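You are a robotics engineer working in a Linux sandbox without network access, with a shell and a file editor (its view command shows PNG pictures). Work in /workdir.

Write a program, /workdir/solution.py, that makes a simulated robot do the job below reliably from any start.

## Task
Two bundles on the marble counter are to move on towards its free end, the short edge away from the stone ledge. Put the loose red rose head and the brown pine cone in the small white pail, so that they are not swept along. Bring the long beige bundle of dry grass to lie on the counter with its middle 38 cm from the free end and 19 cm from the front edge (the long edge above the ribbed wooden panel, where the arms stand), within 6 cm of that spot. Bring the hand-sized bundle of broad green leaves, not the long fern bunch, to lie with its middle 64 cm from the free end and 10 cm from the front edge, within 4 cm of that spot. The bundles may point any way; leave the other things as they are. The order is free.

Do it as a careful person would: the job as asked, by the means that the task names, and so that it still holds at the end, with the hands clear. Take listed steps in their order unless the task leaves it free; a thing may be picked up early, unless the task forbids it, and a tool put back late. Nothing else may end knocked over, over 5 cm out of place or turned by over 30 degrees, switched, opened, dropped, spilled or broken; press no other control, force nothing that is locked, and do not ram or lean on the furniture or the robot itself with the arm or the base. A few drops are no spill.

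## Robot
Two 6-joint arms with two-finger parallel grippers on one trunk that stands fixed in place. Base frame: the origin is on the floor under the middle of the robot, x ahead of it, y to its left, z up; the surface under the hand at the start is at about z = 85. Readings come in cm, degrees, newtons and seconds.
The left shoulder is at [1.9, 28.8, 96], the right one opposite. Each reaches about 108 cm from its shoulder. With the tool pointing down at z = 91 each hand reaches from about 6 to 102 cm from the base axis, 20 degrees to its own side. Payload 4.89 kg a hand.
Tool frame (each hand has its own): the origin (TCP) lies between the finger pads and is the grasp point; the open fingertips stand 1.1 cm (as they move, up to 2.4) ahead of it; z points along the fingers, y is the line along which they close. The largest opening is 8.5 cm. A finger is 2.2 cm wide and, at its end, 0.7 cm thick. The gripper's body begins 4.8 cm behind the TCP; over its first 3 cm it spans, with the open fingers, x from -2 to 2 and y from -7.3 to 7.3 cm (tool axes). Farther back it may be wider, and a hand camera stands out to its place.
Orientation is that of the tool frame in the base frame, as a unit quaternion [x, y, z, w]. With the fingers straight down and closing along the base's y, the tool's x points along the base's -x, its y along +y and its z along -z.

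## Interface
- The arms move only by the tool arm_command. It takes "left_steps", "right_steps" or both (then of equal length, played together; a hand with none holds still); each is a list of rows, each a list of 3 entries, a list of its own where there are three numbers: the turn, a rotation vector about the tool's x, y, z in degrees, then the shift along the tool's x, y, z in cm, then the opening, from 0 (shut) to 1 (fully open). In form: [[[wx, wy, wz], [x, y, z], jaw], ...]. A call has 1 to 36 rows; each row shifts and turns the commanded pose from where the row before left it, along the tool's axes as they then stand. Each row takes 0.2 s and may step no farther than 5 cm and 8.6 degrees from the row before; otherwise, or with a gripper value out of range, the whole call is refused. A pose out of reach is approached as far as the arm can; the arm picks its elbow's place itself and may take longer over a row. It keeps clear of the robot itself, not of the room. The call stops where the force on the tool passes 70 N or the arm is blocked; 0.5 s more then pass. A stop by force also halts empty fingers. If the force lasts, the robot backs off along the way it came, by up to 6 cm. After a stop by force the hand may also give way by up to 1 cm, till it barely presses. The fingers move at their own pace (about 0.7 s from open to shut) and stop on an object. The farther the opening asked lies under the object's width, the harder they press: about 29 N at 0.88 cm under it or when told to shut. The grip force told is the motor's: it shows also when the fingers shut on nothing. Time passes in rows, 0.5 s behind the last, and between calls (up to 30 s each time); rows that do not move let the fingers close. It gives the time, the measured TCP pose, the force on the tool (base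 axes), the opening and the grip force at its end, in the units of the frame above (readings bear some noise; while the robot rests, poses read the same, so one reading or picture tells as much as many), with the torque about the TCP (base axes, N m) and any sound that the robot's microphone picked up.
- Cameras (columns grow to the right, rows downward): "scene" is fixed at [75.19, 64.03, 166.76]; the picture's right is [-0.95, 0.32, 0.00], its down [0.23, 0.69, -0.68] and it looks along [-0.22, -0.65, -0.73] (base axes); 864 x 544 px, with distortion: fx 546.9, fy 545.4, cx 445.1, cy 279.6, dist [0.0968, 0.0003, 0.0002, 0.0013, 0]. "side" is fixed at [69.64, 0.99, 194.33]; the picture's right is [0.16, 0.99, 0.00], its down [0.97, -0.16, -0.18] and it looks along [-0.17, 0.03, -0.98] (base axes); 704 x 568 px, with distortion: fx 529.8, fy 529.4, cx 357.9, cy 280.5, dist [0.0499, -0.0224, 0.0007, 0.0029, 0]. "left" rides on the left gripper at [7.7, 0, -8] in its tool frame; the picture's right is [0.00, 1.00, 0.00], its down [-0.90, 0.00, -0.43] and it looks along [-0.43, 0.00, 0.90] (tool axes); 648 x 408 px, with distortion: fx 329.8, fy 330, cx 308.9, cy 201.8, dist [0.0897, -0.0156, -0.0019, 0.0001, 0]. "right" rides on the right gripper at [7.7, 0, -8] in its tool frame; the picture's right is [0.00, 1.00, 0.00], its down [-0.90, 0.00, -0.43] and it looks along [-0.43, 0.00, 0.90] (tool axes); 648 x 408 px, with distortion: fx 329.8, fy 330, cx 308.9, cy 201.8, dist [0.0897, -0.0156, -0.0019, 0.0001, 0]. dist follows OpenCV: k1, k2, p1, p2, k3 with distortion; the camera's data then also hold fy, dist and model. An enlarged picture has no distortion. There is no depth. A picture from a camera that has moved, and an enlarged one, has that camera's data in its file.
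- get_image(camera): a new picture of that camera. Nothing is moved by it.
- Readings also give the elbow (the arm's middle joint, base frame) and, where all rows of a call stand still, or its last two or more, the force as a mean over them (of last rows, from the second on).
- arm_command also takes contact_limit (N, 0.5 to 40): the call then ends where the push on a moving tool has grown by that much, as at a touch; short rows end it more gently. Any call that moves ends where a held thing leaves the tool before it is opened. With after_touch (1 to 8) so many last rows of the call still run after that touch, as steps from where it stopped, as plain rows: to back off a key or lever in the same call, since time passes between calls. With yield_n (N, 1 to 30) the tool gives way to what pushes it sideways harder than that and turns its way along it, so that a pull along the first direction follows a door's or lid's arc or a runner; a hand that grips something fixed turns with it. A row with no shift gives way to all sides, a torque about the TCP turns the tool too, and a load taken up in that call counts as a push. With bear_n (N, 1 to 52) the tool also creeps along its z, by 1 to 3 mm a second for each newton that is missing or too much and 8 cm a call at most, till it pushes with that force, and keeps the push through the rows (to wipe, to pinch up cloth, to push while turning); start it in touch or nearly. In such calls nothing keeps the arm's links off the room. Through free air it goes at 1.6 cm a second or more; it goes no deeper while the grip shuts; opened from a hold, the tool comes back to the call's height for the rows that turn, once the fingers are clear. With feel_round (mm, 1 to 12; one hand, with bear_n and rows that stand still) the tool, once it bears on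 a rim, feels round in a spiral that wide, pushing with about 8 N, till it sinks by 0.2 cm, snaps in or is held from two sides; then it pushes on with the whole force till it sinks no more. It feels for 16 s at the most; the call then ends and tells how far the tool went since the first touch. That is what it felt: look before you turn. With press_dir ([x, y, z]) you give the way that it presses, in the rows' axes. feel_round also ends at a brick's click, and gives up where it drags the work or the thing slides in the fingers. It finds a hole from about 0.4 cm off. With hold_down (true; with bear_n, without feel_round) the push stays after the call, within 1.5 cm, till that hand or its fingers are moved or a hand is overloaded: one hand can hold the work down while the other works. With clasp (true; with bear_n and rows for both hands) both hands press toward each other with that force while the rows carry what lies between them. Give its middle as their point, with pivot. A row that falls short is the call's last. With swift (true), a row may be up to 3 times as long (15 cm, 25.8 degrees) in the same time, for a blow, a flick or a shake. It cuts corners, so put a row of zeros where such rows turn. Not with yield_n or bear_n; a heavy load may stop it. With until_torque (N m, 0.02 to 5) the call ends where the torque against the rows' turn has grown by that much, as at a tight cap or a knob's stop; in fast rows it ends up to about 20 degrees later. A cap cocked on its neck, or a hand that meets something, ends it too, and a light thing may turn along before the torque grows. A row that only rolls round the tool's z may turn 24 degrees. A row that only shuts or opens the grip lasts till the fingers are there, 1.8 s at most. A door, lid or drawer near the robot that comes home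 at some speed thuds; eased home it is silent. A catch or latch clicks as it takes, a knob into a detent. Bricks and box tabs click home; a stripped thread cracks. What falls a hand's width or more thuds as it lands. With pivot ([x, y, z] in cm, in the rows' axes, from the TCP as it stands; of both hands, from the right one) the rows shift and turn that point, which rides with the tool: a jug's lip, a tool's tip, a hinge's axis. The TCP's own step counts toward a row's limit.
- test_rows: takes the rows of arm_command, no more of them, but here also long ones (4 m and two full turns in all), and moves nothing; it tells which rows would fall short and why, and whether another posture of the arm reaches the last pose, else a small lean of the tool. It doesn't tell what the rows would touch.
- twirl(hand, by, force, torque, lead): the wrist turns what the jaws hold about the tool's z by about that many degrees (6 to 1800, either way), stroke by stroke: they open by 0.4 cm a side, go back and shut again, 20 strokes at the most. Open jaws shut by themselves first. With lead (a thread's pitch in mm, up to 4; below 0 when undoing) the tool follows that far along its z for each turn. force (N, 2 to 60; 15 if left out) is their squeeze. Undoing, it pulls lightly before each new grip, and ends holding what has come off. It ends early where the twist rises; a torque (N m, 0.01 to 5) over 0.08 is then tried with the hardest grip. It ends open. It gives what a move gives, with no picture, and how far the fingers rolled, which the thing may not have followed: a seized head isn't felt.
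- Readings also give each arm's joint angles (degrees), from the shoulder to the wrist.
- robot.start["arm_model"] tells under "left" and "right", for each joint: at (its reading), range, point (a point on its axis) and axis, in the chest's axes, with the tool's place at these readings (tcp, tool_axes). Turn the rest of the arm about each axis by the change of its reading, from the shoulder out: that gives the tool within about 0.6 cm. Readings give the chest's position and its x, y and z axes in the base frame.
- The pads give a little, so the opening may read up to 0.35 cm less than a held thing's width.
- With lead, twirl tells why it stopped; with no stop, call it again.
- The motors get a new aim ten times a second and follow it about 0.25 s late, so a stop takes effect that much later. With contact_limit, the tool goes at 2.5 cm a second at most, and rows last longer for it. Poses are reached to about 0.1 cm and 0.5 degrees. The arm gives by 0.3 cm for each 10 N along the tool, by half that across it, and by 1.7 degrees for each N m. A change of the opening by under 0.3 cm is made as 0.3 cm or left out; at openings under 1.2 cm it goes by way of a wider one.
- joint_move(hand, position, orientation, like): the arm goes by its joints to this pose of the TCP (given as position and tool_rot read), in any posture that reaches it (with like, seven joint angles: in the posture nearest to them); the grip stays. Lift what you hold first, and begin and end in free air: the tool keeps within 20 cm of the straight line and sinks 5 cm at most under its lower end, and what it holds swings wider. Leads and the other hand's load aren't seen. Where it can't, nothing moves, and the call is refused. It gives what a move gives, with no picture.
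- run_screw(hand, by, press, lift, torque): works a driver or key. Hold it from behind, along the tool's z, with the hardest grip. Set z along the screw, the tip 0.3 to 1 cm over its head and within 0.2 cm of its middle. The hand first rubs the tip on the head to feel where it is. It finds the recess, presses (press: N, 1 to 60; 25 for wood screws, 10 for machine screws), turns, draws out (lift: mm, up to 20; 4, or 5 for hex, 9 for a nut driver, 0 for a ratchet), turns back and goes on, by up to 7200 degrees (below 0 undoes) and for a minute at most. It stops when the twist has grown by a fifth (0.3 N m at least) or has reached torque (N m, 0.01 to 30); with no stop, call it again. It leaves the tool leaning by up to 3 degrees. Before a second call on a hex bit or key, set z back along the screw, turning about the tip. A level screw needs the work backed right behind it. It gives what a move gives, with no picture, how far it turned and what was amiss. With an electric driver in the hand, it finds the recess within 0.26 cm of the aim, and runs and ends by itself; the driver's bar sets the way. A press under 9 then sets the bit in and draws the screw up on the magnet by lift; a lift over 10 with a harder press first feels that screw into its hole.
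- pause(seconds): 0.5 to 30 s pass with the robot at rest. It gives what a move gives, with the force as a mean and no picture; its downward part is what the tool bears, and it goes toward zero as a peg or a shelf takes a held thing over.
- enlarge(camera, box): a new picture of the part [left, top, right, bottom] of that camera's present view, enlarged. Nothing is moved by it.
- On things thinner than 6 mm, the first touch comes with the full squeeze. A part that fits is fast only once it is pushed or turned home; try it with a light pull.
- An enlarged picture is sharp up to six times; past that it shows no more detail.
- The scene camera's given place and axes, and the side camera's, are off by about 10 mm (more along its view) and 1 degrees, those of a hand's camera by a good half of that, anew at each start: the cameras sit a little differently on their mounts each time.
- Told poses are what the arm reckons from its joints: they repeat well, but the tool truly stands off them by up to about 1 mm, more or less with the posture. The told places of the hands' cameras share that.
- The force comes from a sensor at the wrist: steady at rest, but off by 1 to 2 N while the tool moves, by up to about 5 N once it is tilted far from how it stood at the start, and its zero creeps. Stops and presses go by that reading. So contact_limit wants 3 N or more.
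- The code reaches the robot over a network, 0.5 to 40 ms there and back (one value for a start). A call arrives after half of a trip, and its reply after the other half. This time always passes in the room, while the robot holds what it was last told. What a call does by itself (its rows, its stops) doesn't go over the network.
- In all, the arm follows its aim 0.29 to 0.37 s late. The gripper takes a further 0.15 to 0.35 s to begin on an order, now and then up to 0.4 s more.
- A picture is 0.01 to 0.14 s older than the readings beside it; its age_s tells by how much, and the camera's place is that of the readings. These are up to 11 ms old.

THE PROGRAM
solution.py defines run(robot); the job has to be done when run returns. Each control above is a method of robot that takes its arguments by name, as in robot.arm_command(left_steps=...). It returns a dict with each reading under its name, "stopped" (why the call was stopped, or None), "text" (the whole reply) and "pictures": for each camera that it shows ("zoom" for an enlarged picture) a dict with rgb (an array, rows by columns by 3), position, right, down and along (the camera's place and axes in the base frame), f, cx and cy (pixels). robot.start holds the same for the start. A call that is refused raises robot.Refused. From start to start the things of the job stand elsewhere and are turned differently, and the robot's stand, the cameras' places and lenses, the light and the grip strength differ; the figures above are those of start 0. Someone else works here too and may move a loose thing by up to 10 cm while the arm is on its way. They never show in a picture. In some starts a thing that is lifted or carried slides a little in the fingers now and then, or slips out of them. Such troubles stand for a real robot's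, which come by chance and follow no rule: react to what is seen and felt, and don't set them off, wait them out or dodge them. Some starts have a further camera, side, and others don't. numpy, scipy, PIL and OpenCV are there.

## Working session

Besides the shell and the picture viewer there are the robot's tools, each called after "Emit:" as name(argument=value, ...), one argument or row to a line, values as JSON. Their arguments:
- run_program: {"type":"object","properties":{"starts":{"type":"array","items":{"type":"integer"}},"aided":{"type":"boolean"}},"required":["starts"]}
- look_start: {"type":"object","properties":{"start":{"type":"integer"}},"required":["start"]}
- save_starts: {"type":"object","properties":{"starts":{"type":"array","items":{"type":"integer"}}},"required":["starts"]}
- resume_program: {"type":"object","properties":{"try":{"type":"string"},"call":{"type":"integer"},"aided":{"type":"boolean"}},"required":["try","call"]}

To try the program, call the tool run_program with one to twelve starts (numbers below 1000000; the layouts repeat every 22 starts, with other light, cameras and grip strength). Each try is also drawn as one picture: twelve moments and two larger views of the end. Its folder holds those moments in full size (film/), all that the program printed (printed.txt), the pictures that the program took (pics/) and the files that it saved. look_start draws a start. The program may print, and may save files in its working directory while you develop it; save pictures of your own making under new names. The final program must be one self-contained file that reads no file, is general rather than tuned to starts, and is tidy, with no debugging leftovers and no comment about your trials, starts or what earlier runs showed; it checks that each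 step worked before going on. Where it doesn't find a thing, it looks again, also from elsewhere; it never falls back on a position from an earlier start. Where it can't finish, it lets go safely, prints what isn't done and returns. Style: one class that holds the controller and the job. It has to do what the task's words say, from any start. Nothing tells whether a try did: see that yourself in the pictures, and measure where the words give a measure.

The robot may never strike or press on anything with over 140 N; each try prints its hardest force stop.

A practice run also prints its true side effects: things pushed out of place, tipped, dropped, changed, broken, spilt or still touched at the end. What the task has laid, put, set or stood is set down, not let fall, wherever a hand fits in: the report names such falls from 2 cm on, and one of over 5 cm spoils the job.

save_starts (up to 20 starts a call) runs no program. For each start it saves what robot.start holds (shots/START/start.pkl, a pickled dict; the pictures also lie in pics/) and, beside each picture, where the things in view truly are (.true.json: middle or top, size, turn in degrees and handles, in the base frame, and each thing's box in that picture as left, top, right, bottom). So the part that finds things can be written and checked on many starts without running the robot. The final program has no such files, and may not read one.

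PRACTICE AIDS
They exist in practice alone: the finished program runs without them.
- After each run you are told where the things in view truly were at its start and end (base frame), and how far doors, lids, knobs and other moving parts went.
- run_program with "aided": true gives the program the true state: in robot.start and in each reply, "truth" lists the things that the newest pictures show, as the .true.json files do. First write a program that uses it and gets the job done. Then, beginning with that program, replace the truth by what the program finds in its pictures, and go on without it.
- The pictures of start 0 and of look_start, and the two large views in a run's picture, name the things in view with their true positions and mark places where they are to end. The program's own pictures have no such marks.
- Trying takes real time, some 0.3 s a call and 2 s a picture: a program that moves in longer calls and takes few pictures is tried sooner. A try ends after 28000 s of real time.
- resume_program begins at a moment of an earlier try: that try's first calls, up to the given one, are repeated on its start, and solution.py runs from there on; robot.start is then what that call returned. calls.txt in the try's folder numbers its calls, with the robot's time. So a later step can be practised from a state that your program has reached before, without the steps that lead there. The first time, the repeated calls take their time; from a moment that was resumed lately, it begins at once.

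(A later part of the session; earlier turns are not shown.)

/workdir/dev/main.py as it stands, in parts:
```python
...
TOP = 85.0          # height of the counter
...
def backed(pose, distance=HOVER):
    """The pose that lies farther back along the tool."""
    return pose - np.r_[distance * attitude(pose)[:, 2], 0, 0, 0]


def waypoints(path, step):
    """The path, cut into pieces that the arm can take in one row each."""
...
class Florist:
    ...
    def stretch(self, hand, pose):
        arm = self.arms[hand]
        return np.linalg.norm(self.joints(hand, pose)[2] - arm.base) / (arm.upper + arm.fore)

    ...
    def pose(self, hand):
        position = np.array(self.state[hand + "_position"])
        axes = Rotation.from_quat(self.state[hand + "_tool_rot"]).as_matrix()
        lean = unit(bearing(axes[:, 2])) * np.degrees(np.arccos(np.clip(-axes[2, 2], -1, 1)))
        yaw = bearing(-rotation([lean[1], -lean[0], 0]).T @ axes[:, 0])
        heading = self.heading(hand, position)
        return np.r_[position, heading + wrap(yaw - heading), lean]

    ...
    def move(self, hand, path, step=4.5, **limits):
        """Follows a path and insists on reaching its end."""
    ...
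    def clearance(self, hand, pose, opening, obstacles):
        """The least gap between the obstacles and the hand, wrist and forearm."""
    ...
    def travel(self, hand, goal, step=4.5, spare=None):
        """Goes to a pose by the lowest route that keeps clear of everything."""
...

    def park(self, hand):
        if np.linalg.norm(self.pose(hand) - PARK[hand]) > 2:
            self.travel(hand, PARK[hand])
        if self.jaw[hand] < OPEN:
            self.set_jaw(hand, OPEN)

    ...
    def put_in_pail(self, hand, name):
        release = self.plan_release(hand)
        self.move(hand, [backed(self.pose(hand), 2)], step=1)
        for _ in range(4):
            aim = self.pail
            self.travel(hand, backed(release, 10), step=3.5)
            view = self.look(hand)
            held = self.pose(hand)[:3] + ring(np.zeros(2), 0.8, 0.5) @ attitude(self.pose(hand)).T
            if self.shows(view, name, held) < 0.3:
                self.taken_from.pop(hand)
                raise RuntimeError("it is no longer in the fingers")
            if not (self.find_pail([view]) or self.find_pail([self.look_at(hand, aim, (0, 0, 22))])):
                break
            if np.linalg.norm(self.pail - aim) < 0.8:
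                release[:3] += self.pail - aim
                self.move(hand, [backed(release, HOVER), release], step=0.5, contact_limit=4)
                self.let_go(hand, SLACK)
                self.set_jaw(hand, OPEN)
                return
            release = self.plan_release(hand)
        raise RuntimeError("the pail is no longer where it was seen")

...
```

```bash
cd /workdir && cat dev/lg.sh; for r in 015_start110 015_start112; do echo == $r; cat runs/$r/printed.txt | head; grep -n -B7 -A3 "left the tool" runs/$r/log.txt | cut -c1-220; done; ls runs | tail -30
```

```text
#!/bin/bash
# lg.sh run from to : log without the survey moves
cut -c1-${4:-175} $1/log.txt | awk '/^(take_stock|find_counter)$/{s=1} /^find_pail/{s=0} !s' | sed -n "$2,$3p" | sed 's/; the command.*//'
== 015_start110
stow rose: it slipped out of the fingers
Done.
117-  #82 t106 r n1 [39.9, -5.5, 87.6, 21.6, 0.1, -0.3] ask3.70 w3.61 g1.5 F[-0.3, 0.0, 0.9] J6 10.2 
118-  #83 t106 r n1 [39.9, -5.5, 87.6, 21.6, 0.1, -0.3] ask3.70 w3.61 g0.9 F[-0.2, 0.1, 0.8] J6 10.2 
119-  #84 t107 r n1 [39.9, -5.5, 87.6, 21.6, 0.1, -0.3] ask3.70 w3.61 g1.5 F[0.2, 0.1, 0.9] J6 10.2 
120-  #85 t108 r n1 [39.9, -5.5, 87.6, 21.6, 0.1, -0.3] ask3.70 w3.61 g1.2 F[-0.4, -0.1, 1.0] J6 10.2 
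121-put_in_pail right rose
122-choose -> [81.3, -0.7, 96.5, 19.8, 3.8, 1.4] 4.41 gap 0.7 cpu 0.7
123-  #86 t110 r n3 [39.8, -5.5, 89.5, 21.6, -0.0, -0.4] ask3.70 w3.61 g0.6 F[-0.4, 0.2, -0.9] J6 10.2 
124:  #87 t113 r n17 [57.7, -3.6, 105.8, 20.9, 1.8, 0.4] ask3.70 w3.8 g0.1 F[-0.6, -0.1, 0.0] J6 3.8 stopped in row 11 (right hand): the held thing left the tool; the commanded pose is now the measured one
125-put_in_pail RAISED it slipped out of the fingers
126-recover
127-  #88 t116 r n9 [40.0, -35.0, 120.0, 0.0, 0.3, 0.2] ask3.70 w3.8 g0.1 F[-0.2, 0.2, 0.0] J6 -11.2 
--
217-  #157 t198 r n1 [74.6, -27.5, 87.5, 10.9, 0.4, -0.2] ask3.60 w3.65 g0.2 F[-0.7, 0.4, 0.0] J6 -9.9 
218-  #158 t200 r n1 [74.6, -27.5, 87.5, 10.9, 0.4, -0.2] ask3.95 w3.95 g0.0 F[-0.6, 0.4, -0.1] J6 -9.9 
219-  #159 t201 r n1 [74.6, -27.5, 87.5, 10.9, 0.4, -0.2] ask3.50 w3.57 g0.3 F[-0.6, 0.5, 0.0] J6 -9.9 
220-  #160 t202 r n1 [74.6, -27.5, 87.5, 10.9, 0.4, -0.2] ask3.50 w3.57 g0.5 F[-0.8, 0.4, 0.1] J6 -9.9 
221-  #161 t203 r n1 [74.6, -27.5, 87.5, 10.9, 0.4, -0.2] ask3.50 w3.57 g0.4 F[-0.6, 0.3, -0.1] J6 -9.9 
222-  #162 t204 r n1 [74.6, -27.5, 87.5, 10.9, 0.4, -0.2] ask3.50 w3.57 g0.3 F[-0.8, 0.4, 0.0] J6 -9.9 
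223-  #163 t205 r n1 [74.6, -27.5, 87.5, 10.9, 0.4, -0.2] ask3.85 w3.84 g0.0 F[-0.6, 0.4, -0.1] J6 -9.9 
224:  #164 t207 r n1 [74.6, -27.5, 87.5, 10.9, 0.4, -0.2] ask3.40 w3.46 g0.2 F[-0.7, 0.1, 0.1] J6 -9.9 stopped in row 1 (right hand): the held thing left the tool; the commanded pose is now the measured one
225-  #165 t208 r n1 [74.6, -27.5, 87.5, 10.9, 0.4, -0.2] ask3.40 w3.5 g0.3 F[-0.7, 0.4, -0.3] J6 -9.9 
226-  #166 t209 r n1 [74.6, -27.5, 87.5, 10.9, 0.4, -0.2] ask3.40 w3.5 g0.3 F[-0.4, 0.3, -0.2] J6 -9.9 
227-  #167 t210 r n1 [74.6, -27.5, 87.5, 10.9, 0.4, -0.2] ask3.40 w3.5 g0.3 F[-0.7, 0.5, -0.1] J6 -9.9 
== 015_start112
stow cone: it slipped out of the fingers
Done.
47-  #29 t35 l n1 [83.2, 9.1, 87.6, -123.9, -0.4, 0.2] ask3.80 w4.1 g18.9 F[0.3, 0.0, 0.2] J6 -110.0 
48-  #30 t37 l n1 [83.2, 9.1, 87.6, -123.9, -0.4, 0.2] ask2.90 w4.1 g23.0 F[0.0, -0.3, 0.0] J6 -110.0 
49-  #31 t38 l n1 [83.2, 9.1, 87.6, -123.9, -0.4, 0.2] ask2.90 w4.1 g23.3 F[0.1, -0.3, 0.5] J6 -110.0 
50-  #32 t39 l n1 [83.2, 9.1, 87.6, -123.9, -0.4, 0.2] ask2.90 w4.1 g23.5 F[-0.1, -0.3, 0.4] J6 -110.0 
51-  #33 t40 l n1 [83.2, 9.1, 87.6, -123.9, -0.4, 0.2] ask2.90 w4.1 g23.4 F[0.1, -0.5, 0.4] J6 -110.0 
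52-put_in_pail left cone
53-choose -> [87.8, -5.7, 100.0, -22.1, 24.1, -9.8] 4.8999999999999995 gap 1.0 cpu 0.9
54:  #34 t43 l n3 [83.2, 9.1, 89.6, -123.9, -0.4, 0.2] ask2.90 w3.04 g1.6 F[0.2, 0.3, -0.5] J6 -110.0 stopped in row 3 (left hand): the held thing left the tool; the commanded pose is now the measured one
55-put_in_pail RAISED it slipped out of the fingers
56-recover
57-  #35 t44 l n1 [83.2, 9.1, 89.5, -123.9, -0.4, 0.2] ask3.84 w3.78 g0.0 F[0.1, 0.1, -0.8] J6 -110.0 
007_start7
007_start8
008_start10
009_start10
010_start10
011_start10
012_start0
012_start10
012_start35
013_start100
014_start101
014_start102
014_start103
014_start104
014_start105
014_start106
014_start107
014_start108
015_start109
015_start110
015_start111
015_start112
015_start113
015_start114
015_start115
015_start116
015_start117
015_start118
015_start119
015_start120
```

View /workdir/start0/pics/000_side.png

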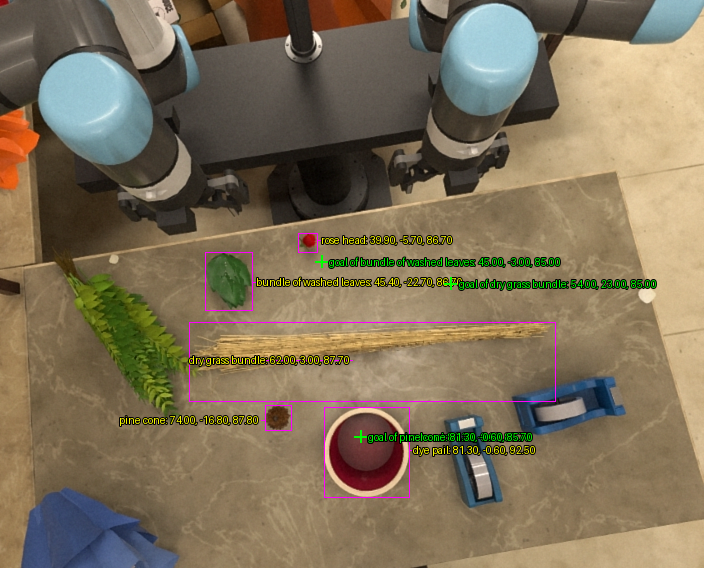

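```bash
cd /workdir && cp dev/main.py dev/main_v015.py && python3 - <<'EOF'
p='dev/main.py'
s=open(p).read()
old='''    def park(self, hand):
'''
new='''    def carry_low(self, hand, goal):
        """Goes towards a pose close above the counter, as far as nothing tall stands in the way."""
        obstacles = self.obstacles()
        line = waypoints([np.r_[pose[:2], TOP + 10, pose[3:]] for pose in (self.pose(hand), goal)], 2)
        clear = list(itertools.takewhile(
            lambda pose: self.stretch(hand, pose) < 0.98 and self.clearance(hand, pose, self.jaw[hand], obstacles) > 3,
            line))
        if len(clear) > 2:
            self.travel(hand, clear[-1], step=2.5)

    def park(self, hand):
'''
assert s.count(old)==1
s=s.replace(old,new)
old='''        self.move(hand, [backed(self.pose(hand), 2)], step=1)
        for _ in range(4):
            aim = self.pail
            self.travel(hand, backed(release, 10), step=3.5)
'''
new='''        self.move(hand, [backed(self.pose(hand), 2)], step=1)
        self.carry_low(hand, release)
        for _ in range(4):
            aim = self.pail
            self.travel(hand, backed(release, 10), step=2.5)
'''
assert s.count(old)==1
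s=s.replace(old,new)
open(p,'w').write(s)
EOF
cat dev/main.py dev/tail.py > solution.py; python3 -c "import ast;ast.parse(open('solution.py').read())"; for r in 015_start109 015_start111 015_start113 015_start114; do echo == $r; grep -A9 "^put_in_pail" runs/$r/log.txt | cut -c1-120; done
```

```text
== 015_start109
put_in_pail right cone
choose -> [90.3, -0.7, 100.0, 17.9, 22.8, 7.4] 4.91 gap 1.1 cpu 0.8
  #33 t40 r n2 [73.3, -21.2, 89.5, -23.8, 0.2, 0.1] ask2.91 w4.11 g33.8 F[-0.3, 0.7, -0.5] J6 30.0 
  #34 t43 r n11 [86.4, -1.9, 109.1, 18.0, 22.8, 7.6] ask2.91 w4.11 g33.6 F[-1.0, -0.3, -0.1] J6 -0.1 
  #35 view 14 right
shows -> 0.86971027
find_pail True [90.3, -0.7, 100.0]
  #36 t48 r n20 [90.2, -0.7, 100.0, 18.0, 22.8, 7.6] ask2.91 w4.11 g34.0 F[-1.1, -0.1, -1.0] J6 -0.1 
  #37 t49 r n1 [90.2, -0.7, 100.0, 18.1, 22.6, 7.2] ask4.91 w5.0 g0.1 F[-0.3, -0.3, -0.2] J6 -0.2 
  #38 t51 r n4 [87.5, -1.6, 106.4, 18.1, 22.6, 7.2] ask4.91 w5.0 g0.0 F[-0.5, -0.6, -0.7] J6 -0.2 
--
put_in_pail right rose
choose -> [90.5, -0.7, 100.0, 17.9, 22.8, 7.4] 4.51 gap 1.1 cpu 0.7
  #86 t110 r n2 [52.4, 0.5, 89.5, -89.8, 0.1, -0.1] ask3.70 w3.71 g1.0 F[-0.2, 0.5, -0.4] J6 120.0 
  #87 t114 r n17 [86.6, -1.7, 109.1, 18.0, 22.6, 7.1] ask3.70 w3.71 g0.6 F[-0.8, -0.2, 0.1] J6 0.0 
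  #88 view 20 right
shows -> 1.0
find_pail True [90.3, -0.7, 100.0]
  #89 t119 r n20 [90.3, -0.7, 100.0, 17.8, 22.9, 7.4] ask3.70 w3.71 g0.9 F[-0.9, -0.5, -0.7] J6 0.0 
  #90 t120 r n1 [90.3, -0.7, 100.0, 17.8, 22.9, 7.4] ask4.51 w4.52 g0.0 F[-0.8, -0.5, -0.4] J6 0.0 
  #91 t122 r n4 [87.5, -1.6, 106.3, 17.8, 23.0, 7.5] ask4.51 w4.52 g0.0 F[-0.9, 0.2, -0.7] J6 0.1 
== 015_start111
put_in_pail right cone
choose -> [93.3, -16.2, 100.0, 8.0, 17.8, 2.5] 4.819999999999999 gap 1.3 cpu 0.8
  #33 t40 r n2 [85.5, 8.4, 89.6, -115.6, 8.3, 16.8] ask2.82 w4.02 g37.1 F[0.2, 0.5, -0.6] J6 138.0 
  #34 t44 r n20 [90.1, -16.7, 109.6, 7.8, 18.1, 2.3] ask2.82 w4.02 g36.8 F[-0.4, -0.3, -0.4] J6 0.2 
  #35 view 14 right
shows -> 0.9166667
find_pail True [93.5, -16.3, 100.0]
  #36 t50 r n22 [93.5, -16.1, 100.0, 8.2, 17.6, 2.8] ask2.82 w4.02 g37.3 F[0.0, -0.5, 0.1] J6 -0.2 
  #37 t51 r n1 [93.5, -16.1, 100.0, 8.2, 17.6, 2.8] ask4.82 w4.84 g0.1 F[-0.4, -0.6, -0.1] J6 -0.2 
  #38 t52 r n4 [91.4, -16.5, 106.6, 8.2, 17.6, 2.8] ask4.82 w4.84 g0.0 F[0.3, -0.5, -0.5] J6 -0.3 
--
put_in_pail right rose
choose -> [93.3, -16.2, 99.5, 8.0, 15.8, 2.2] 4.35 gap 1.0 cpu 0.8
  #86 t111 r n2 [37.1, -1.3, 89.5, 97.4, 0.1, 0.2] ask3.70 w3.55 g1.2 F[0.0, -0.1, -0.3] J6 -60.0 
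  #87 t116 r n17 [90.5, -16.4, 109.4, 8.0, 15.9, 2.1] ask3.70 w3.55 g1.3 F[0.2, -0.5, -0.7] J6 0.2 
  #88 view 20 right
shows -> 0.9895833
find_pail True [93.3, -16.2, 100.0]
  #89 t121 r n22 [93.3, -16.3, 99.4, 8.0, 15.9, 2.1] ask3.70 w3.55 g1.4 F[0.1, 0.0, 0.0] J6 -0.1 
  #90 t122 r n1 [93.3, -16.3, 99.5, 8.0, 15.9, 2.1] ask4.35 w4.37 g0.0 F[0.4, -0.3, -0.2] J6 -0.1 
  #91 t123 r n4 [91.4, -16.5, 106.1, 8.0, 15.9, 2.1] ask4.35 w4.37 g0.0 F[0.2, -0.1, -0.5] J6 -0.1 
== 015_start113
put_in_pail right cone
choose -> [81.5, 2.4, 99.5, 21.7, 9.3, 3.7] 4.91 gap 1.1 cpu 0.8
  #33 t47 r n2 [89.1, -24.8, 89.6, -107.4, -0.0, 0.3] ask2.91 w4.11 g18.7 F[0.1, -0.6, -0.7] J6 109.9 
  #34 t52 r n21 [80.0, 1.9, 109.2, 21.4, 9.2, 3.7] ask2.91 w4.11 g18.4 F[0.5, -0.3, 0.0] J6 0.3 
  #35 view 14 right
shows -> 0.9733073
find_pail True [81.5, 2.4, 100.0]
  #36 t56 r n20 [81.5, 2.4, 99.5, 22.0, 9.4, 3.3] ask2.91 w4.11 g18.3 F[0.0, -0.4, 0.0] J6 -0.2 
  #37 t58 r n1 [81.5, 2.4, 99.5, 22.0, 9.4, 3.3] ask4.91 w4.92 g0.1 F[0.2, -0.3, -0.2] J6 -0.2 
  #38 t59 r n4 [80.4, 2.0, 106.4, 21.9, 9.4, 3.3] ask4.91 w4.92 g0.0 F[-0.3, -0.3, 0.0] J6 -0.2 
--
put_in_pail left rose
choose -> [81.2, 2.4, 96.0, -18.7, 1.9, -0.6] 4.54 gap 0.7 cpu 0.6
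  #87 t120 l n2 [42.0, 12.2, 89.4, 127.3, -0.1, -0.1] ask3.70 w3.74 g0.8 F[-1.2, -0.2, -0.5] J6 150.1 
  #88 t126 l n25 [80.9, 2.5, 106.0, -19.0, 1.7, -0.8] ask3.70 w3.74 g0.6 F[-1.3, 0.5, -0.3] J6 -0.4 
  #89 view 20 left
shows -> 1.0
find_pail True [81.5, 2.7, 100.0]
  #90 t131 l n22 [81.4, 2.7, 95.9, -18.5, 1.7, -0.7] ask3.70 w3.74 g0.8 F[-0.9, 0.0, -0.3] J6 -0.1 
  #91 t132 l n1 [81.4, 2.7, 95.9, -18.5, 2.2, -0.5] ask4.54 w4.51 g0.0 F[-0.7, 0.1, -0.1] J6 0.0 
  #92 t134 l n4 [81.2, 2.8, 103.0, -18.5, 2.2, -0.5] ask4.54 w4.51 g0.0 F[-0.5, 0.2, -0.6] J6 0.0 
== 015_start114
put_in_pail right cone
choose -> [81.7, -11.1, 99.5, -47.2, 0.0, 0.0] 4.8 gap 1.4 cpu 0.5
  #33 t40 r n2 [76.9, 6.0, 89.5, -55.2, 0.2, -0.2] ask2.80 w4.0 g32.9 F[-0.9, -0.2, 0.6] J6 80.4 
  #34 t42 r n11 [81.7, -11.1, 109.5, -47.2, -0.3, 0.2] ask2.80 w4.0 g32.5 F[-0.2, -1.1, 0.5] J6 59.9 
  #35 view 14 right
shows -> 0.98081464
find_pail True [81.2, -10.8, 100.0]
  #36 t48 r n22 [81.2, -10.8, 99.4, -47.2, 0.1, -0.0] ask2.80 w4.0 g32.7 F[-0.1, -0.4, 1.0] J6 60.3 
  #37 t49 r n1 [81.2, -10.8, 99.4, -47.2, 0.1, -0.0] ask4.80 w4.83 g0.1 F[0.1, -0.6, 1.2] J6 60.3 
  #38 t50 r n4 [81.2, -10.8, 106.4, -47.2, 0.0, 0.1] ask4.80 w4.83 g0.0 F[-0.2, -0.9, 0.6] J6 60.3 
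--
put_in_pail right rose
choose -> [81.4, -11.1, 96.5, 2.9, 0.0, 0.0] 4.35 gap 0.9 cpu 0.3
  #86 t102 r n3 [44.9, 7.7, 89.6, -10.3, -0.2, -0.1] ask3.70 w3.55 g1.3 F[0.3, -0.6, 0.4] J6 50.0 
  #87 t106 r n17 [81.2, -11.1, 106.6, 2.9, 0.1, 0.5] ask3.70 w3.55 g1.2 F[-1.4, -0.7, 1.1] J6 9.8 
  #88 view 20 right
shows -> 1.0
find_pail True [81.4, -11.1, 100.0]
  #89 t111 r n22 [81.5, -11.1, 96.4, 2.9, 0.3, -0.2] ask3.70 w3.55 g1.2 F[-0.4, 0.1, 1.2] J6 10.0 
  #90 t112 r n1 [81.5, -11.1, 96.4, 2.9, 0.3, -0.2] ask4.35 w4.35 g0.1 F[-0.5, -0.2, 1.4] J6 10.0 
  #91 t114 r n4 [81.5, -11.1, 103.4, 2.9, 0.4, -0.3] ask4.35 w4.35 g0.0 F[-0.1, -1.0, 0.2] J6 10.0 
```

Emit:
run_program(
  starts=[121,122,123,124,125,126,127,128,129,130,131,132],
)

```text
start 121: the program ran to its end; ended at 241 s after 174 calls; force stops 0; side effects: none; picture: runs/016_start121/film.png
truly, at the start (base frame, cm): rose head middle [54.6, -15.3, 86.7], turned 158.0 degrees; dye pail middle [87.7, -25.7, 92.5], turned 90.0 degrees; pine cone middle [82.1, -7.5, 87.8], turned 144.0 degrees; dry grass bundle middle [67.0, -2.0, 87.7], turned 0.0 degrees; marble counter top [54.0, 5.0, 85.0], turned -90.0 degrees; bundle of washed leaves middle [50.4, -27.7, 86.7], turned 0.0 degrees
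truly, at the end (base frame, cm): rose head middle [87.5, -25.8, 92.7], turned 166.0 degrees; dye pail middle [87.7, -25.7, 92.5], turned 90.0 degrees; pine cone middle [87.6, -25.4, 88.2], turned 166.0 degrees; dry grass bundle middle [58.4, 17.0, 87.7], turned 16.0 degrees; marble counter top [54.0, 5.0, 85.0], turned -90.0 degrees; bundle of washed leaves middle [51.3, -8.4, 86.7], turned -2.0 degrees; rose petal middle [41.5, -51.3, 85.1], turned 110.0 degrees; fern bunch middle [57.0, -48.2, 89.4], turned -90.0 degrees
truly, parts that move: blue tape dispenser roll turns from 0 (shut) to 360 (open) degrees: -0 at the start, -0 to -0 on the way, -0 at the end; blue small tape dispenser roll turns from 0 (shut) to 360 (open) degrees: -0 at the start, -0 to -0 on the way, -0 at the end
Done.

start 122: the program ran to its end; ended at 405 s after 299 calls; force stops 0; side effects: none; picture: runs/016_start122/film.png
truly, at the start (base frame, cm): rose head middle [33.7, 13.9, 86.7], turned 155.0 degrees; dye pail middle [75.6, -16.3, 92.5], turned -158.0 degrees; pine cone middle [76.7, 10.7, 87.8], turned 147.0 degrees; dry grass bundle middle [57.0, 3.0, 87.7], turned 0.0 degrees; marble counter top [44.0, 10.0, 85.0], turned -90.0 degrees; bundle of washed leaves middle [40.4, -22.7, 86.7], turned 0.0 degrees
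truly, at the end (base frame, cm): rose head middle [73.8, -16.6, 86.6], turned 113.0 degrees; dye pail middle [75.6, -16.3, 92.5], turned -158.0 degrees; pine cone middle [78.0, -16.5, 86.8], turned 152.0 degrees; dry grass bundle middle [48.2, 22.1, 87.7], turned 13.0 degrees; marble counter top [44.0, 10.0, 85.0], turned -90.0 degrees; bundle of washed leaves middle [40.3, -4.0, 86.7], turned -17.0 degrees; fern bunch middle [47.0, -43.2, 89.4], turned -90.0 degrees; rose petal middle [31.5, -46.3, 85.1], turned 110.0 degrees; rose petal middle [57.2, 60.2, 85.2], turned -100.0 degrees
truly, parts that move: blue tape dispenser roll turns from 0 (shut) to 360 (open) degrees: -0 at the start, -0 to -0 on the way, -0 at the end; blue small tape dispenser roll turns from 0 (shut) to 360 (open) degrees: -0 at the start, -0 to -0 on the way, -0 at the end
push_leaves: it has moved
Done.

start 123: the program ran to its end; ended at 275 s after 184 calls; force stops 0; side effects: none; picture: runs/016_start123/film.png
truly, at the start (base frame, cm): rose head middle [38.3, -8.9, 86.7], turned 126.0 degrees; dye pail middle [89.5, -24.9, 92.5], turned -72.0 degrees; pine cone middle [89.8, -7.9, 87.8], turned 16.0 degrees; dry grass bundle middle [62.0, 3.0, 87.7], turned 0.0 degrees; marble counter top [49.0, 10.0, 85.0], turned -90.0 degrees; bundle of washed leaves middle [45.4, -22.7, 86.7], turned 0.0 degrees; fern bunch middle [52.0, -43.2, 89.4], turned -90.0 degrees; rose petal middle [36.5, -46.3, 85.1], turned 110.0 degrees
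truly, at the end (base frame, cm): rose head middle [88.7, -23.0, 86.9], turned -14.0 degrees; dye pail middle [89.4, -24.9, 92.5], turned -72.0 degrees; pine cone middle [87.6, -26.5, 88.2], turned 25.0 degrees; dry grass bundle middle [53.2, 22.3, 87.7], turned 16.0 degrees; marble counter top [49.0, 10.0, 85.0], turned -90.0 degrees; bundle of washed leaves middle [45.5, -2.8, 86.7], turned -16.0 degrees; fern bunch middle [52.0, -43.2, 89.4], turned -90.0 degrees; rose petal middle [36.5, -46.3, 85.1], turned 110.0 degrees; rose petal middle [62.2, 60.2, 85.2], turned -100.0 degrees
truly, parts that move: blue tape dispenser roll turns from 0 (shut) to 360 (open) degrees: -0 at the start, -0 to -0 on the way, -0 at the end; blue small tape dispenser roll turns from 0 (shut) to 360 (open) degrees: -0 at the start, -0 to -0 on the way, -0 at the end
Done.

start 124: the program ran to its end; ended at 550 s after 361 calls; force stops 0; side effects: none; picture: runs/016_start124/film.png
truly, at the start (base frame, cm): rose head middle [45.6, 4.7, 86.7], turned -35.0 degrees; dye pail middle [82.5, -14.8, 92.5], turned -88.0 degrees; pine cone middle [86.5, 2.1, 87.8], turned 148.0 degrees; dry grass bundle middle [62.0, 3.0, 87.7], turned 0.0 degrees; marble counter top [49.0, 10.0, 85.0], turned -90.0 degrees; bundle of washed leaves middle [45.4, -22.7, 86.7], turned 0.0 degrees
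truly, at the end (base frame, cm): rose head middle [80.0, -12.4, 87.2], turned 163.0 degrees; dye pail middle [82.5, -14.9, 92.5], turned -88.0 degrees; pine cone middle [104.9, -4.6, 86.4], turned 64.0 degrees; dry grass bundle middle [53.3, 22.2, 87.7], turned 16.0 degrees; marble counter top [49.0, 10.0, 85.0], turned -90.0 degrees; bundle of washed leaves middle [46.1, -2.9, 86.7], turned -2.0 degrees; fern bunch middle [52.0, -43.2, 89.4], turned -90.0 degrees; rose petal middle [36.5, -46.3, 85.1], turned 110.0 degrees; rose petal middle [62.2, 60.2, 85.2], turned -100.0 degrees
truly, parts that move: blue tape dispenser roll turns from 0 (shut) to 360 (open) degrees: -0 at the start, -0 to -0 on the way, -0 at the end; blue small tape dispenser roll turns from 0 (shut) to 360 (open) degrees: -0 at the start, -0 to -0 on the way, -0 at the end
stow cone: it slipped out of the fingers
stow cone: there is no room for the right hand
stow cone: there is no room for the right hand
stow cone: there is no room for the right hand
stow cone: there is no room for the right hand
stow cone: there is no room for the right hand
stow cone: there is no room for the right hand
stow cone: there is no room for the right hand
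Not done: the cone is not in the pail.

start 125: the program ran to its end; ended at 575 s after 362 calls; force stops 0; side effects: none; picture: runs/016_start125/film.png
truly, at the start (base frame, cm): rose head middle [39.3, 9.1, 86.7], turned 31.0 degrees; dye pail middle [86.3, -14.9, 92.5], turned 23.0 degrees; pine cone middle [86.0, 9.4, 87.8], turned 158.0 degrees; dry grass bundle middle [62.0, 3.0, 87.7], turned 0.0 degrees; marble counter top [49.0, 10.0, 85.0], turned -90.0 degrees; bundle of washed leaves middle [45.4, -22.7, 86.7], turned 0.0 degrees; fern bunch middle [52.0, -43.2, 89.4], turned -90.0 degrees
truly, at the end (base frame, cm): rose head middle [89.0, -14.2, 86.9], turned 115.0 degrees; dye pail middle [86.3, -14.9, 92.5], turned 23.0 degrees; pine cone middle [99.8, -7.2, 86.4], turned -124.0 degrees; dry grass bundle middle [53.1, 22.5, 87.7], turned 15.0 degrees; marble counter top [49.0, 10.0, 85.0], turned -90.0 degrees; bundle of washed leaves middle [45.9, -2.9, 86.7], turned -1.0 degrees; fern bunch middle [52.0, -43.2, 89.4], turned -90.0 degrees; rose petal middle [36.5, -46.3, 85.1], turned 110.0 degrees; rose petal middle [62.2, 60.2, 85.2], turned -100.0 degrees
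truly, parts that move: blue tape dispenser roll turns from 0 (shut) to 360 (open) degrees: -0 at the start, -0 to -0 on the way, -0 at the end; blue small tape dispenser roll turns from 0 (shut) to 360 (open) degrees: -0 at the start, -0 to -0 on the way, -0 at the end
stow cone: it slipped out of the fingers
stow cone: there is no room for the right hand
stow cone: there is no room for the right hand
stow cone: there is no room for the right hand
stow cone: there is no room for the right hand
stow cone: there is no room for the right hand
stow cone: there is no room for the right hand
stow cone: there is no room for the right hand
Not done: the cone is not in the pail.

start 126: the program ran to its end; ended at 577 s after 387 calls; force stops 0; side effects: none; picture: runs/016_start126/film.png
truly, at the start (base frame, cm): rose head middle [46.6, 8.6, 86.7], turned 95.0 degrees; dye pail middle [98.4, -22.4, 92.5], turned -89.0 degrees; pine cone middle [79.5, -18.6, 87.8], turned -94.0 degrees; dry grass bundle middle [62.0, -2.0, 87.7], turned 0.0 degrees; marble counter top [49.0, 5.0, 85.0], turned -90.0 degrees; bundle of washed leaves middle [46.9, -26.9, 86.7], turned -172.0 degrees; fern bunch middle [52.0, -48.2, 89.4], turned -90.0 degrees
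truly, at the end (base frame, cm): rose head middle [101.9, -20.8, 87.1], turned 74.0 degrees; dye pail middle [98.6, -22.4, 92.5], turned -89.0 degrees; pine cone middle [98.1, -24.4, 86.8], turned 137.0 degrees; dry grass bundle middle [53.2, 17.2, 87.7], turned 16.0 degrees; marble counter top [49.0, 5.0, 85.0], turned -90.0 degrees; bundle of washed leaves middle [45.3, -7.7, 86.7], turned 175.0 degrees; fern bunch middle [52.0, -48.2, 89.4], turned -90.0 degrees; rose petal middle [36.5, -51.3, 85.1], turned 110.0 degrees; rose petal middle [62.2, 55.2, 85.2], turned -100.0 degrees
truly, parts that move: blue tape dispenser roll turns from 0 (shut) to 360 (open) degrees: -0 at the start, -0 to -0 on the way, -0 at the end; blue small tape dispenser roll turns from 0 (shut) to 360 (open) degrees: -0 at the start, -0 to -0 on the way, -0 at the end
stow cone: it slipped out of the fingers
stow cone: it is not between the fingers
stow cone: it is not between the fingers
stow cone: it is not between the fingers
stow cone: it is not between the fingers
stow cone: it slipped out of the fingers
Done.

start 127: the program ran to its end; ended at 262 s after 184 calls; force stops 0; side effects: none; picture: runs/016_start127/film.png
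truly, at the start (base frame, cm): rose head middle [53.1, 1.0, 86.7], turned 141.0 degrees; dye pail middle [90.9, -24.0, 92.5], turned -57.0 degrees; pine cone middle [81.7, 5.4, 87.8], turned -89.0 degrees; dry grass bundle middle [67.0, 3.0, 87.7], turned 0.0 degrees; marble counter top [54.0, 10.0, 85.0], turned -90.0 degrees; bundle of washed leaves middle [50.4, -22.7, 86.7], turned 0.0 degrees; fern bunch middle [57.0, -43.2, 89.4], turned -90.0 degrees
truly, at the end (base frame, cm): rose head middle [92.3, -23.7, 87.1], turned 121.0 degrees; dye pail middle [91.1, -24.0, 92.5], turned -57.0 degrees; pine cone middle [88.3, -25.3, 88.2], turned 61.0 degrees; dry grass bundle middle [58.3, 22.3, 87.7], turned 16.0 degrees; marble counter top [54.0, 10.0, 85.0], turned -90.0 degrees; bundle of washed leaves middle [51.3, -2.9, 86.7], turned -3.0 degrees; rose petal middle [41.6, -46.3, 85.1], turned 110.0 degrees; fern bunch middle [57.0, -43.2, 89.4], turned -90.0 degrees
truly, parts that move: blue tape dispenser roll turns from 0 (shut) to 360 (open) degrees: -0 at the start, -0 to -0 on the way, -0 at the end; blue small tape dispenser roll turns from 0 (shut) to 360 (open) degrees: -0 at the start, -0 to -0 on the way, -0 at the end
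Done.

start 128: the program ran to its end; ended at 260 s after 180 calls; force stops 0; side effects: none; picture: runs/016_start128/film.png
truly, at the start (base frame, cm): rose head middle [41.6, 4.0, 86.7], turned 179.0 degrees; dye pail middle [96.9, 2.7, 92.5], turned -13.0 degrees; pine cone middle [76.8, 15.8, 87.8], turned -174.0 degrees; dry grass bundle middle [62.0, 8.0, 87.7], turned 0.0 degrees; marble counter top [49.0, 15.0, 85.0], turned -90.0 degrees; bundle of washed leaves middle [44.0, -14.6, 86.7], turned 176.0 degrees; fern bunch middle [52.0, -38.2, 89.4], turned -90.0 degrees; posy in blue paper middle [94.4, -45.3, 95.8], turned -90.0 degrees; rose petal middle [36.6, -41.3, 85.1], turned 110.0 degrees
truly, at the end (base frame, cm): rose head middle [93.5, 3.8, 87.2], turned 3.0 degrees; dye pail middle [96.8, 2.7, 92.5], turned -13.0 degrees; pine cone middle [96.7, 4.5, 86.8], turned -137.0 degrees; dry grass bundle middle [53.4, 27.4, 87.7], turned 16.0 degrees; marble counter top [49.0, 15.0, 85.0], turned -90.0 degrees; bundle of washed leaves middle [45.0, 1.5, 86.7], turned 151.0 degrees; fern bunch middle [52.0, -38.2, 89.4], turned -90.0 degrees; rose petal middle [36.6, -41.3, 85.1], turned 110.0 degrees
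truly, parts that move: blue tape dispenser roll turns from 0 (shut) to 360 (open) degrees: -0 at the start, -0 to -0 on the way, -0 at the end; blue small tape dispenser roll turns from 0 (shut) to 360 (open) degrees: -0 at the start, -0 to -0 on the way, -0 at the end
Done.

start 129: the program ran to its end; ended at 265 s after 185 calls; force stops 0; side effects: none; picture: runs/016_start129/film.png
truly, at the start (base frame, cm): rose head middle [54.1, 6.1, 86.7], turned 163.0 degrees; dye pail middle [87.9, -21.5, 92.5], turned -4.0 degrees; pine cone middle [80.1, -6.8, 87.8], turned -92.0 degrees; dry grass bundle middle [67.0, 3.0, 87.7], turned 0.0 degrees; marble counter top [54.0, 10.0, 85.0], turned -90.0 degrees; bundle of washed leaves middle [54.5, -20.9, 86.7], turned 88.0 degrees; fern bunch middle [57.0, -43.2, 89.4], turned -90.0 degrees
truly, at the end (base frame, cm): rose head middle [86.6, -24.7, 89.3], turned 146.0 degrees; dye pail middle [87.9, -21.6, 92.5], turned -4.0 degrees; pine cone middle [87.2, -22.7, 86.8], turned -52.0 degrees; dry grass bundle middle [58.5, 22.3, 87.7], turned 16.0 degrees; marble counter top [54.0, 10.0, 85.0], turned -90.0 degrees; bundle of washed leaves middle [49.1, -3.4, 86.7], turned 110.0 degrees; rose petal middle [41.6, -46.3, 85.1], turned 110.0 degrees; fern bunch middle [57.0, -43.2, 89.4], turned -90.0 degrees
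truly, parts that move: blue tape dispenser roll turns from 0 (shut) to 360 (open) degrees: -0 at the start, -0 to -0 on the way, -0 at the end; blue small tape dispenser roll turns from 0 (shut) to 360 (open) degrees: -0 at the start, -0 to -0 on the way, -0 at the end
Done.

start 130: the program ran to its end; ended at 538 s after 378 calls; force stops 0; side effects: none; picture: runs/016_start130/film.png
truly, at the start (base frame, cm): rose head middle [37.8, 3.4, 86.7], turned -153.0 degrees; dye pail middle [86.2, -3.0, 92.5], turned 179.0 degrees; pine cone middle [77.4, -28.1, 87.8], turned -11.0 degrees; dry grass bundle middle [62.0, -2.0, 87.7], turned 0.0 degrees; marble counter top [49.0, 5.0, 85.0], turned -90.0 degrees; bundle of washed leaves middle [45.4, -27.7, 86.7], turned 0.0 degrees; fern bunch middle [52.0, -48.2, 89.4], turned -90.0 degrees
truly, at the end (base frame, cm): rose head middle [69.4, -3.5, 86.5], turned -44.0 degrees; dye pail middle [86.4, -2.9, 92.5], turned 179.0 degrees; pine cone middle [83.8, -4.6, 88.2], turned -5.0 degrees; dry grass bundle middle [53.7, 17.0, 87.7], turned 15.0 degrees; marble counter top [49.0, 5.0, 85.0], turned -90.0 degrees; bundle of washed leaves middle [46.1, -8.1, 86.7], turned -2.0 degrees; fern bunch middle [52.0, -48.2, 89.4], turned -90.0 degrees; rose petal middle [36.5, -51.3, 85.1], turned 110.0 degrees; rose petal middle [62.2, 55.2, 85.2], turned -100.0 degrees
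truly, parts that move: blue tape dispenser roll turns from 0 (shut) to 360 (open) degrees: -0 at the start, -0 to -0 on the way, -0 at the end; blue small tape dispenser roll turns from 0 (shut) to 360 (open) degrees: -0 at the start, -0 to -0 on the way, -0 at the end
stow rose: it slipped out of the fingers
stow rose: it slipped out of the fingers
stow rose: it is no longer where it was seen
stow rose: it is no longer where it was seen
stow rose: it is no longer where it was seen
stow rose: it is no longer where it was seen
stow rose: it is no longer where it was seen
stow rose: it is no longer where it was seen
Not done: the rose is not in the pail.

start 131: the program ran to its end; ended at 299 s after 213 calls; force stops 0; side effects: none; picture: runs/016_start131/film.png
truly, at the start (base frame, cm): rose head middle [52.0, 0.4, 86.7], turned -3.0 degrees; dye pail middle [90.3, -0.7, 92.5], turned 8.0 degrees; pine cone middle [73.2, -21.2, 87.8], turned 119.0 degrees; dry grass bundle middle [62.0, 3.0, 87.7], turned 0.0 degrees; marble counter top [49.0, 10.0, 85.0], turned -90.0 degrees; bundle of washed leaves middle [45.4, -22.7, 86.7], turned 0.0 degrees; fern bunch middle [52.0, -43.2, 89.4], turned -90.0 degrees
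truly, at the end (base frame, cm): rose head middle [87.9, -3.2, 87.2], turned -52.0 degrees; dye pail middle [90.4, -0.8, 92.5], turned 8.0 degrees; pine cone middle [92.8, -3.0, 88.2], turned 160.0 degrees; dry grass bundle middle [53.0, 22.5, 87.7], turned 16.0 degrees; marble counter top [49.0, 10.0, 85.0], turned -90.0 degrees; bundle of washed leaves middle [46.0, -2.5, 86.7], turned -1.0 degrees; fern bunch middle [52.0, -43.2, 89.4], turned -90.0 degrees; rose petal middle [36.5, -46.3, 85.1], turned 110.0 degrees; rose petal middle [62.2, 60.2, 85.2], turned -100.0 degrees
truly, parts that move: blue tape dispenser roll turns from 0 (shut) to 360 (open) degrees: -0 at the start, -0 to -0 on the way, -0 at the end; blue small tape dispenser roll turns from 0 (shut) to 360 (open) degrees: -0 at the start, -0 to -0 on the way, -0 at the end
stow cone: it has moved
Done.

start 132: the program ran to its end; ended at 294 s after 208 calls; force stops 0; side effects: none; picture: runs/016_start132/film.png
truly, at the start (base frame, cm): rose head middle [39.9, -5.7, 86.7], turned 116.0 degrees; dye pail middle [81.3, -0.6, 92.5], turned 65.0 degrees; pine cone middle [74.0, -16.8, 87.8], turned 121.0 degrees; dry grass bundle middle [62.0, 3.0, 87.7], turned 0.0 degrees; marble counter top [49.0, 10.0, 85.0], turned -90.0 degrees; bundle of washed leaves middle [45.4, -22.7, 86.7], turned 0.0 degrees; fern bunch middle [52.0, -43.2, 89.4], turned -90.0 degrees
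truly, at the end (base frame, cm): rose head middle [83.1, -0.5, 86.9], turned 95.0 degrees; dye pail middle [81.3, -0.6, 92.5], turned 65.0 degrees; pine cone middle [79.6, -0.9, 88.2], turned -147.0 degrees; dry grass bundle middle [53.1, 22.4, 87.7], turned 14.0 degrees; marble counter top [49.0, 10.0, 85.0], turned -90.0 degrees; bundle of washed leaves middle [45.9, -3.1, 86.7], turned -14.0 degrees; fern bunch middle [51.7, -43.5, 89.4], turned -91.0 degrees; rose petal middle [36.5, -46.3, 85.1], turned 110.0 degrees; rose petal middle [62.2, 60.2, 85.2], turned -100.0 degrees
truly, parts that move: blue tape dispenser roll turns from 0 (shut) to 360 (open) degrees: -0 at the start, -0 to -0 on the way, -0 at the end; blue small tape dispenser roll turns from 0 (shut) to 360 (open) degrees: -0 at the start, -0 to -0 on the way, -0 at the end
stow cone: it has moved
Done.
```

```bash
cd /workdir; for r in 016_start124 016_start125 016_start126 016_start130; do echo == $r; grep -n -B4 -A1 "left the tool" runs/$r/log.txt | cut -c1-170; done
```

```text
== 016_start124
50-  #32 t40 r n1 [86.4, 2.1, 87.8, -129.6, 6.7, 7.8] ask2.83 w4.03 g38.1 F[0.2, 0.5, 0.2] J6 149.0 
51-put_in_pail right cone
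52-choose -> [82.4, -15.0, 99.5, -130.0, 0.0, 0.0] 4.83 gap 1.4 cpu 1.3
53-  #33 t43 r n3 [86.2, 1.8, 89.7, -129.6, 6.7, 7.8] ask2.83 w3.96 g0.0 F[0.0, 0.4, 0.0] J6 148.9 
54:  #34 t46 r n15 [83.4, -10.5, 108.4, -129.8, 3.3, 2.7] ask2.83 w2.81 g0.0 F[0.4, 0.1, -0.3] J6 142.1 stopped in row 13 (right hand): the held thing left the tool; the 
55-put_in_pail RAISED it slipped out of the fingers
--
505-  #300 t456 l n1 [61.8, 3.4, 87.6, -95.4, -0.0, -0.3] ask6.20 w6.25 g0.1 F[0.1, 0.6, 0.9] J6 -72.1 
506-  #301 t457 l n1 [61.8, 3.4, 87.6, -95.4, -0.0, -0.3] ask5.80 w5.83 g0.1 F[-0.2, 1.2, 0.7] J6 -72.1 
507-  #302 t458 l n1 [61.8, 3.4, 87.6, -95.4, -0.0, -0.3] ask5.40 w5.44 g0.7 F[-0.5, 0.8, 0.4] J6 -72.1 
508-  #303 t460 l n1 [61.8, 3.4, 87.6, -95.4, -0.0, -0.3] ask5.00 w5.04 g0.2 F[-0.6, 0.8, 0.5] J6 -72.1 
509:  #304 t462 l n1 [61.8, 3.4, 87.6, -95.5, -0.3, -0.3] ask4.60 w5.2 g1.6 F[-0.3, 0.7, 0.3] J6 -72.3 stopped in row 1 (left hand): the held thing left the tool; the com
510-  #305 t464 l n1 [61.8, 3.4, 87.7, -95.5, -0.6, -0.4] ask4.20 w4.52 g13.9 F[0.0, 0.5, 2.9] J6 -72.3 
== 016_start125
51-put_in_pail right cone
52-choose -> [86.4, -15.1, 99.5, -10.6, 3.9, 0.7] 4.88 gap 1.2 cpu 1.0
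53-  #33 t43 r n3 [85.7, 8.6, 89.6, -115.2, 8.6, 16.7] ask2.92 w4.08 g29.8 F[-1.1, -1.0, -1.7] J6 137.7 
54-  #34 t45 r n4 [85.9, 2.3, 95.1, -87.3, 7.0, 12.4] ask2.92 w4.08 g29.7 F[-0.9, -0.6, -1.3] J6 106.2 
55:  #35 t46 r n15 [85.9, 2.3, 104.4, -87.5, 10.4, 13.6] ask2.92 w3.0 g0.1 F[-0.9, -0.6, -1.4] J6 106.7 stopped in row 4 (right hand): the held thing left the tool; the c
56-put_in_pail RAISED it slipped out of the fingers
--
444-  #261 t424 r n1 [39.6, 9.3, 87.5, -56.2, 0.1, 0.1] ask3.80 w3.83 g0.3 F[0.2, 0.8, 0.1] J6 100.3 
445-  #262 t425 r n1 [39.6, 9.3, 87.5, -56.2, 0.1, 0.1] ask3.80 w3.83 g0.5 F[0.1, 0.6, -0.1] J6 100.3 
446-  #263 t426 r n1 [39.6, 9.3, 87.5, -56.2, 0.1, 0.1] ask3.80 w3.83 g0.1 F[0.1, 0.0, 0.1] J6 100.3 
447-  #264 t428 r n1 [39.6, 9.3, 87.5, -56.2, 0.1, 0.1] ask4.15 w4.16 g0.0 F[0.1, 0.3, 0.2] J6 100.3 
448:  #265 t430 r n1 [39.6, 9.3, 87.5, -56.2, 0.1, 0.1] ask3.70 w3.72 g0.2 F[0.2, 0.0, -0.5] J6 100.3 stopped in row 1 (right hand): the held thing left the tool; the com
449-  #266 t430 r n1 [39.6, 9.3, 87.5, -56.2, 0.1, 0.1] ask3.70 w3.76 g0.5 F[0.5, 0.1, -0.4] J6 100.3 
== 016_start126
51-put_in_pail right cone
52-choose -> [98.1, -22.4, 100.0, 3.8, 23.9, 1.6] 4.92 gap 1.1 cpu 1.1
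53-  #33 t45 r n2 [79.5, -18.5, 89.4, -12.6, -0.1, 0.5] ask2.92 w4.12 g37.8 F[-0.3, 0.7, -1.2] J6 20.1 
54-  #34 t47 r n4 [85.1, -19.7, 95.1, -7.6, 6.9, 0.7] ask2.92 w4.12 g38.0 F[-0.5, 0.1, -0.9] J6 14.0 
55:  #35 t49 r n9 [90.0, -21.3, 107.3, -1.0, 16.3, 1.3] ask2.92 w3.0 g0.0 F[0.0, 0.3, 0.0] J6 6.0 stopped in row 7 (right hand): the held thing left the tool; the command
56-put_in_pail RAISED it slipped out of the fingers
--
332-  #197 t296 r n1 [84.9, -14.0, 87.6, 0.3, 0.1, -0.1] ask2.60 w3.8 g38.0 F[-0.4, 0.4, 2.8] J6 10.2 
333-put_in_pail right cone
334-choose -> [98.4, -22.4, 100.0, 3.8, 23.9, 1.6] 4.6 gap 1.1 cpu 0.9
335-  #198 t299 r n2 [84.9, -14.0, 89.5, 0.2, 0.1, -0.1] ask2.60 w3.8 g38.1 F[-0.5, 0.2, -0.9] J6 10.1 
336:  #199 t301 r n13 [85.0, -14.0, 99.5, 0.3, 0.1, -0.1] ask2.60 w2.64 g0.1 F[-0.8, 0.2, -0.7] J6 10.1 stopped in row 5 (right hand): the held thing left the tool; the c
337-put_in_pail RAISED it slipped out of the fingers
== 016_start130
128-put_in_pail right rose
129-choose -> [86.5, -3.0, 99.5, 17.2, 13.4, 4.1] 4.31 gap 1.1 cpu 1.1
130-  #93 t121 r n3 [37.3, 3.4, 89.5, -68.5, 0.6, -0.4] ask3.60 w3.51 g1.7 F[0.4, -0.4, -1.0] J6 110.2 
131-  #94 t126 r n19 [74.7, -1.7, 94.9, -3.7, 10.2, 3.1] ask3.60 w3.47 g1.1 F[-0.2, -0.2, 0.3] J6 24.5 
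132:  #95 t128 r n10 [81.4, -3.0, 108.0, 11.1, 12.2, 3.8] ask3.60 w3.43 g0.1 F[-0.7, -0.3, -0.2] J6 7.2 stopped in row 9 (right hand): the held thing left the tool; the c
133-put_in_pail RAISED it slipped out of the fingers
--
189-  #129 t183 r n1 [68.2, -4.2, 88.6, 60.5, -0.3, -0.0] ask4.30 w4.52 g4.1 F[-3.8, 1.6, 9.3] J6 -39.9 
190-  #130 t184 r n1 [68.2, -4.2, 88.6, 60.5, -0.3, -0.0] ask4.30 w4.52 g4.3 F[-3.8, 2.0, 9.3] J6 -39.9 
191-put_in_pail right rose
192-choose -> [86.2, -2.7, 100.0, 27.4, 13.4, 4.2] 5.319999999999999 gap 1.2 cpu 1.0
193:  #131 t186 r n2 [68.2, -4.3, 90.2, 60.5, 0.2, -0.0] ask4.30 w4.29 g0.1 F[0.0, -0.2, -0.9] J6 -39.9 stopped in row 2 (right hand): the held thing left the tool; the c
194-put_in_pail RAISED it slipped out of the fingers
```

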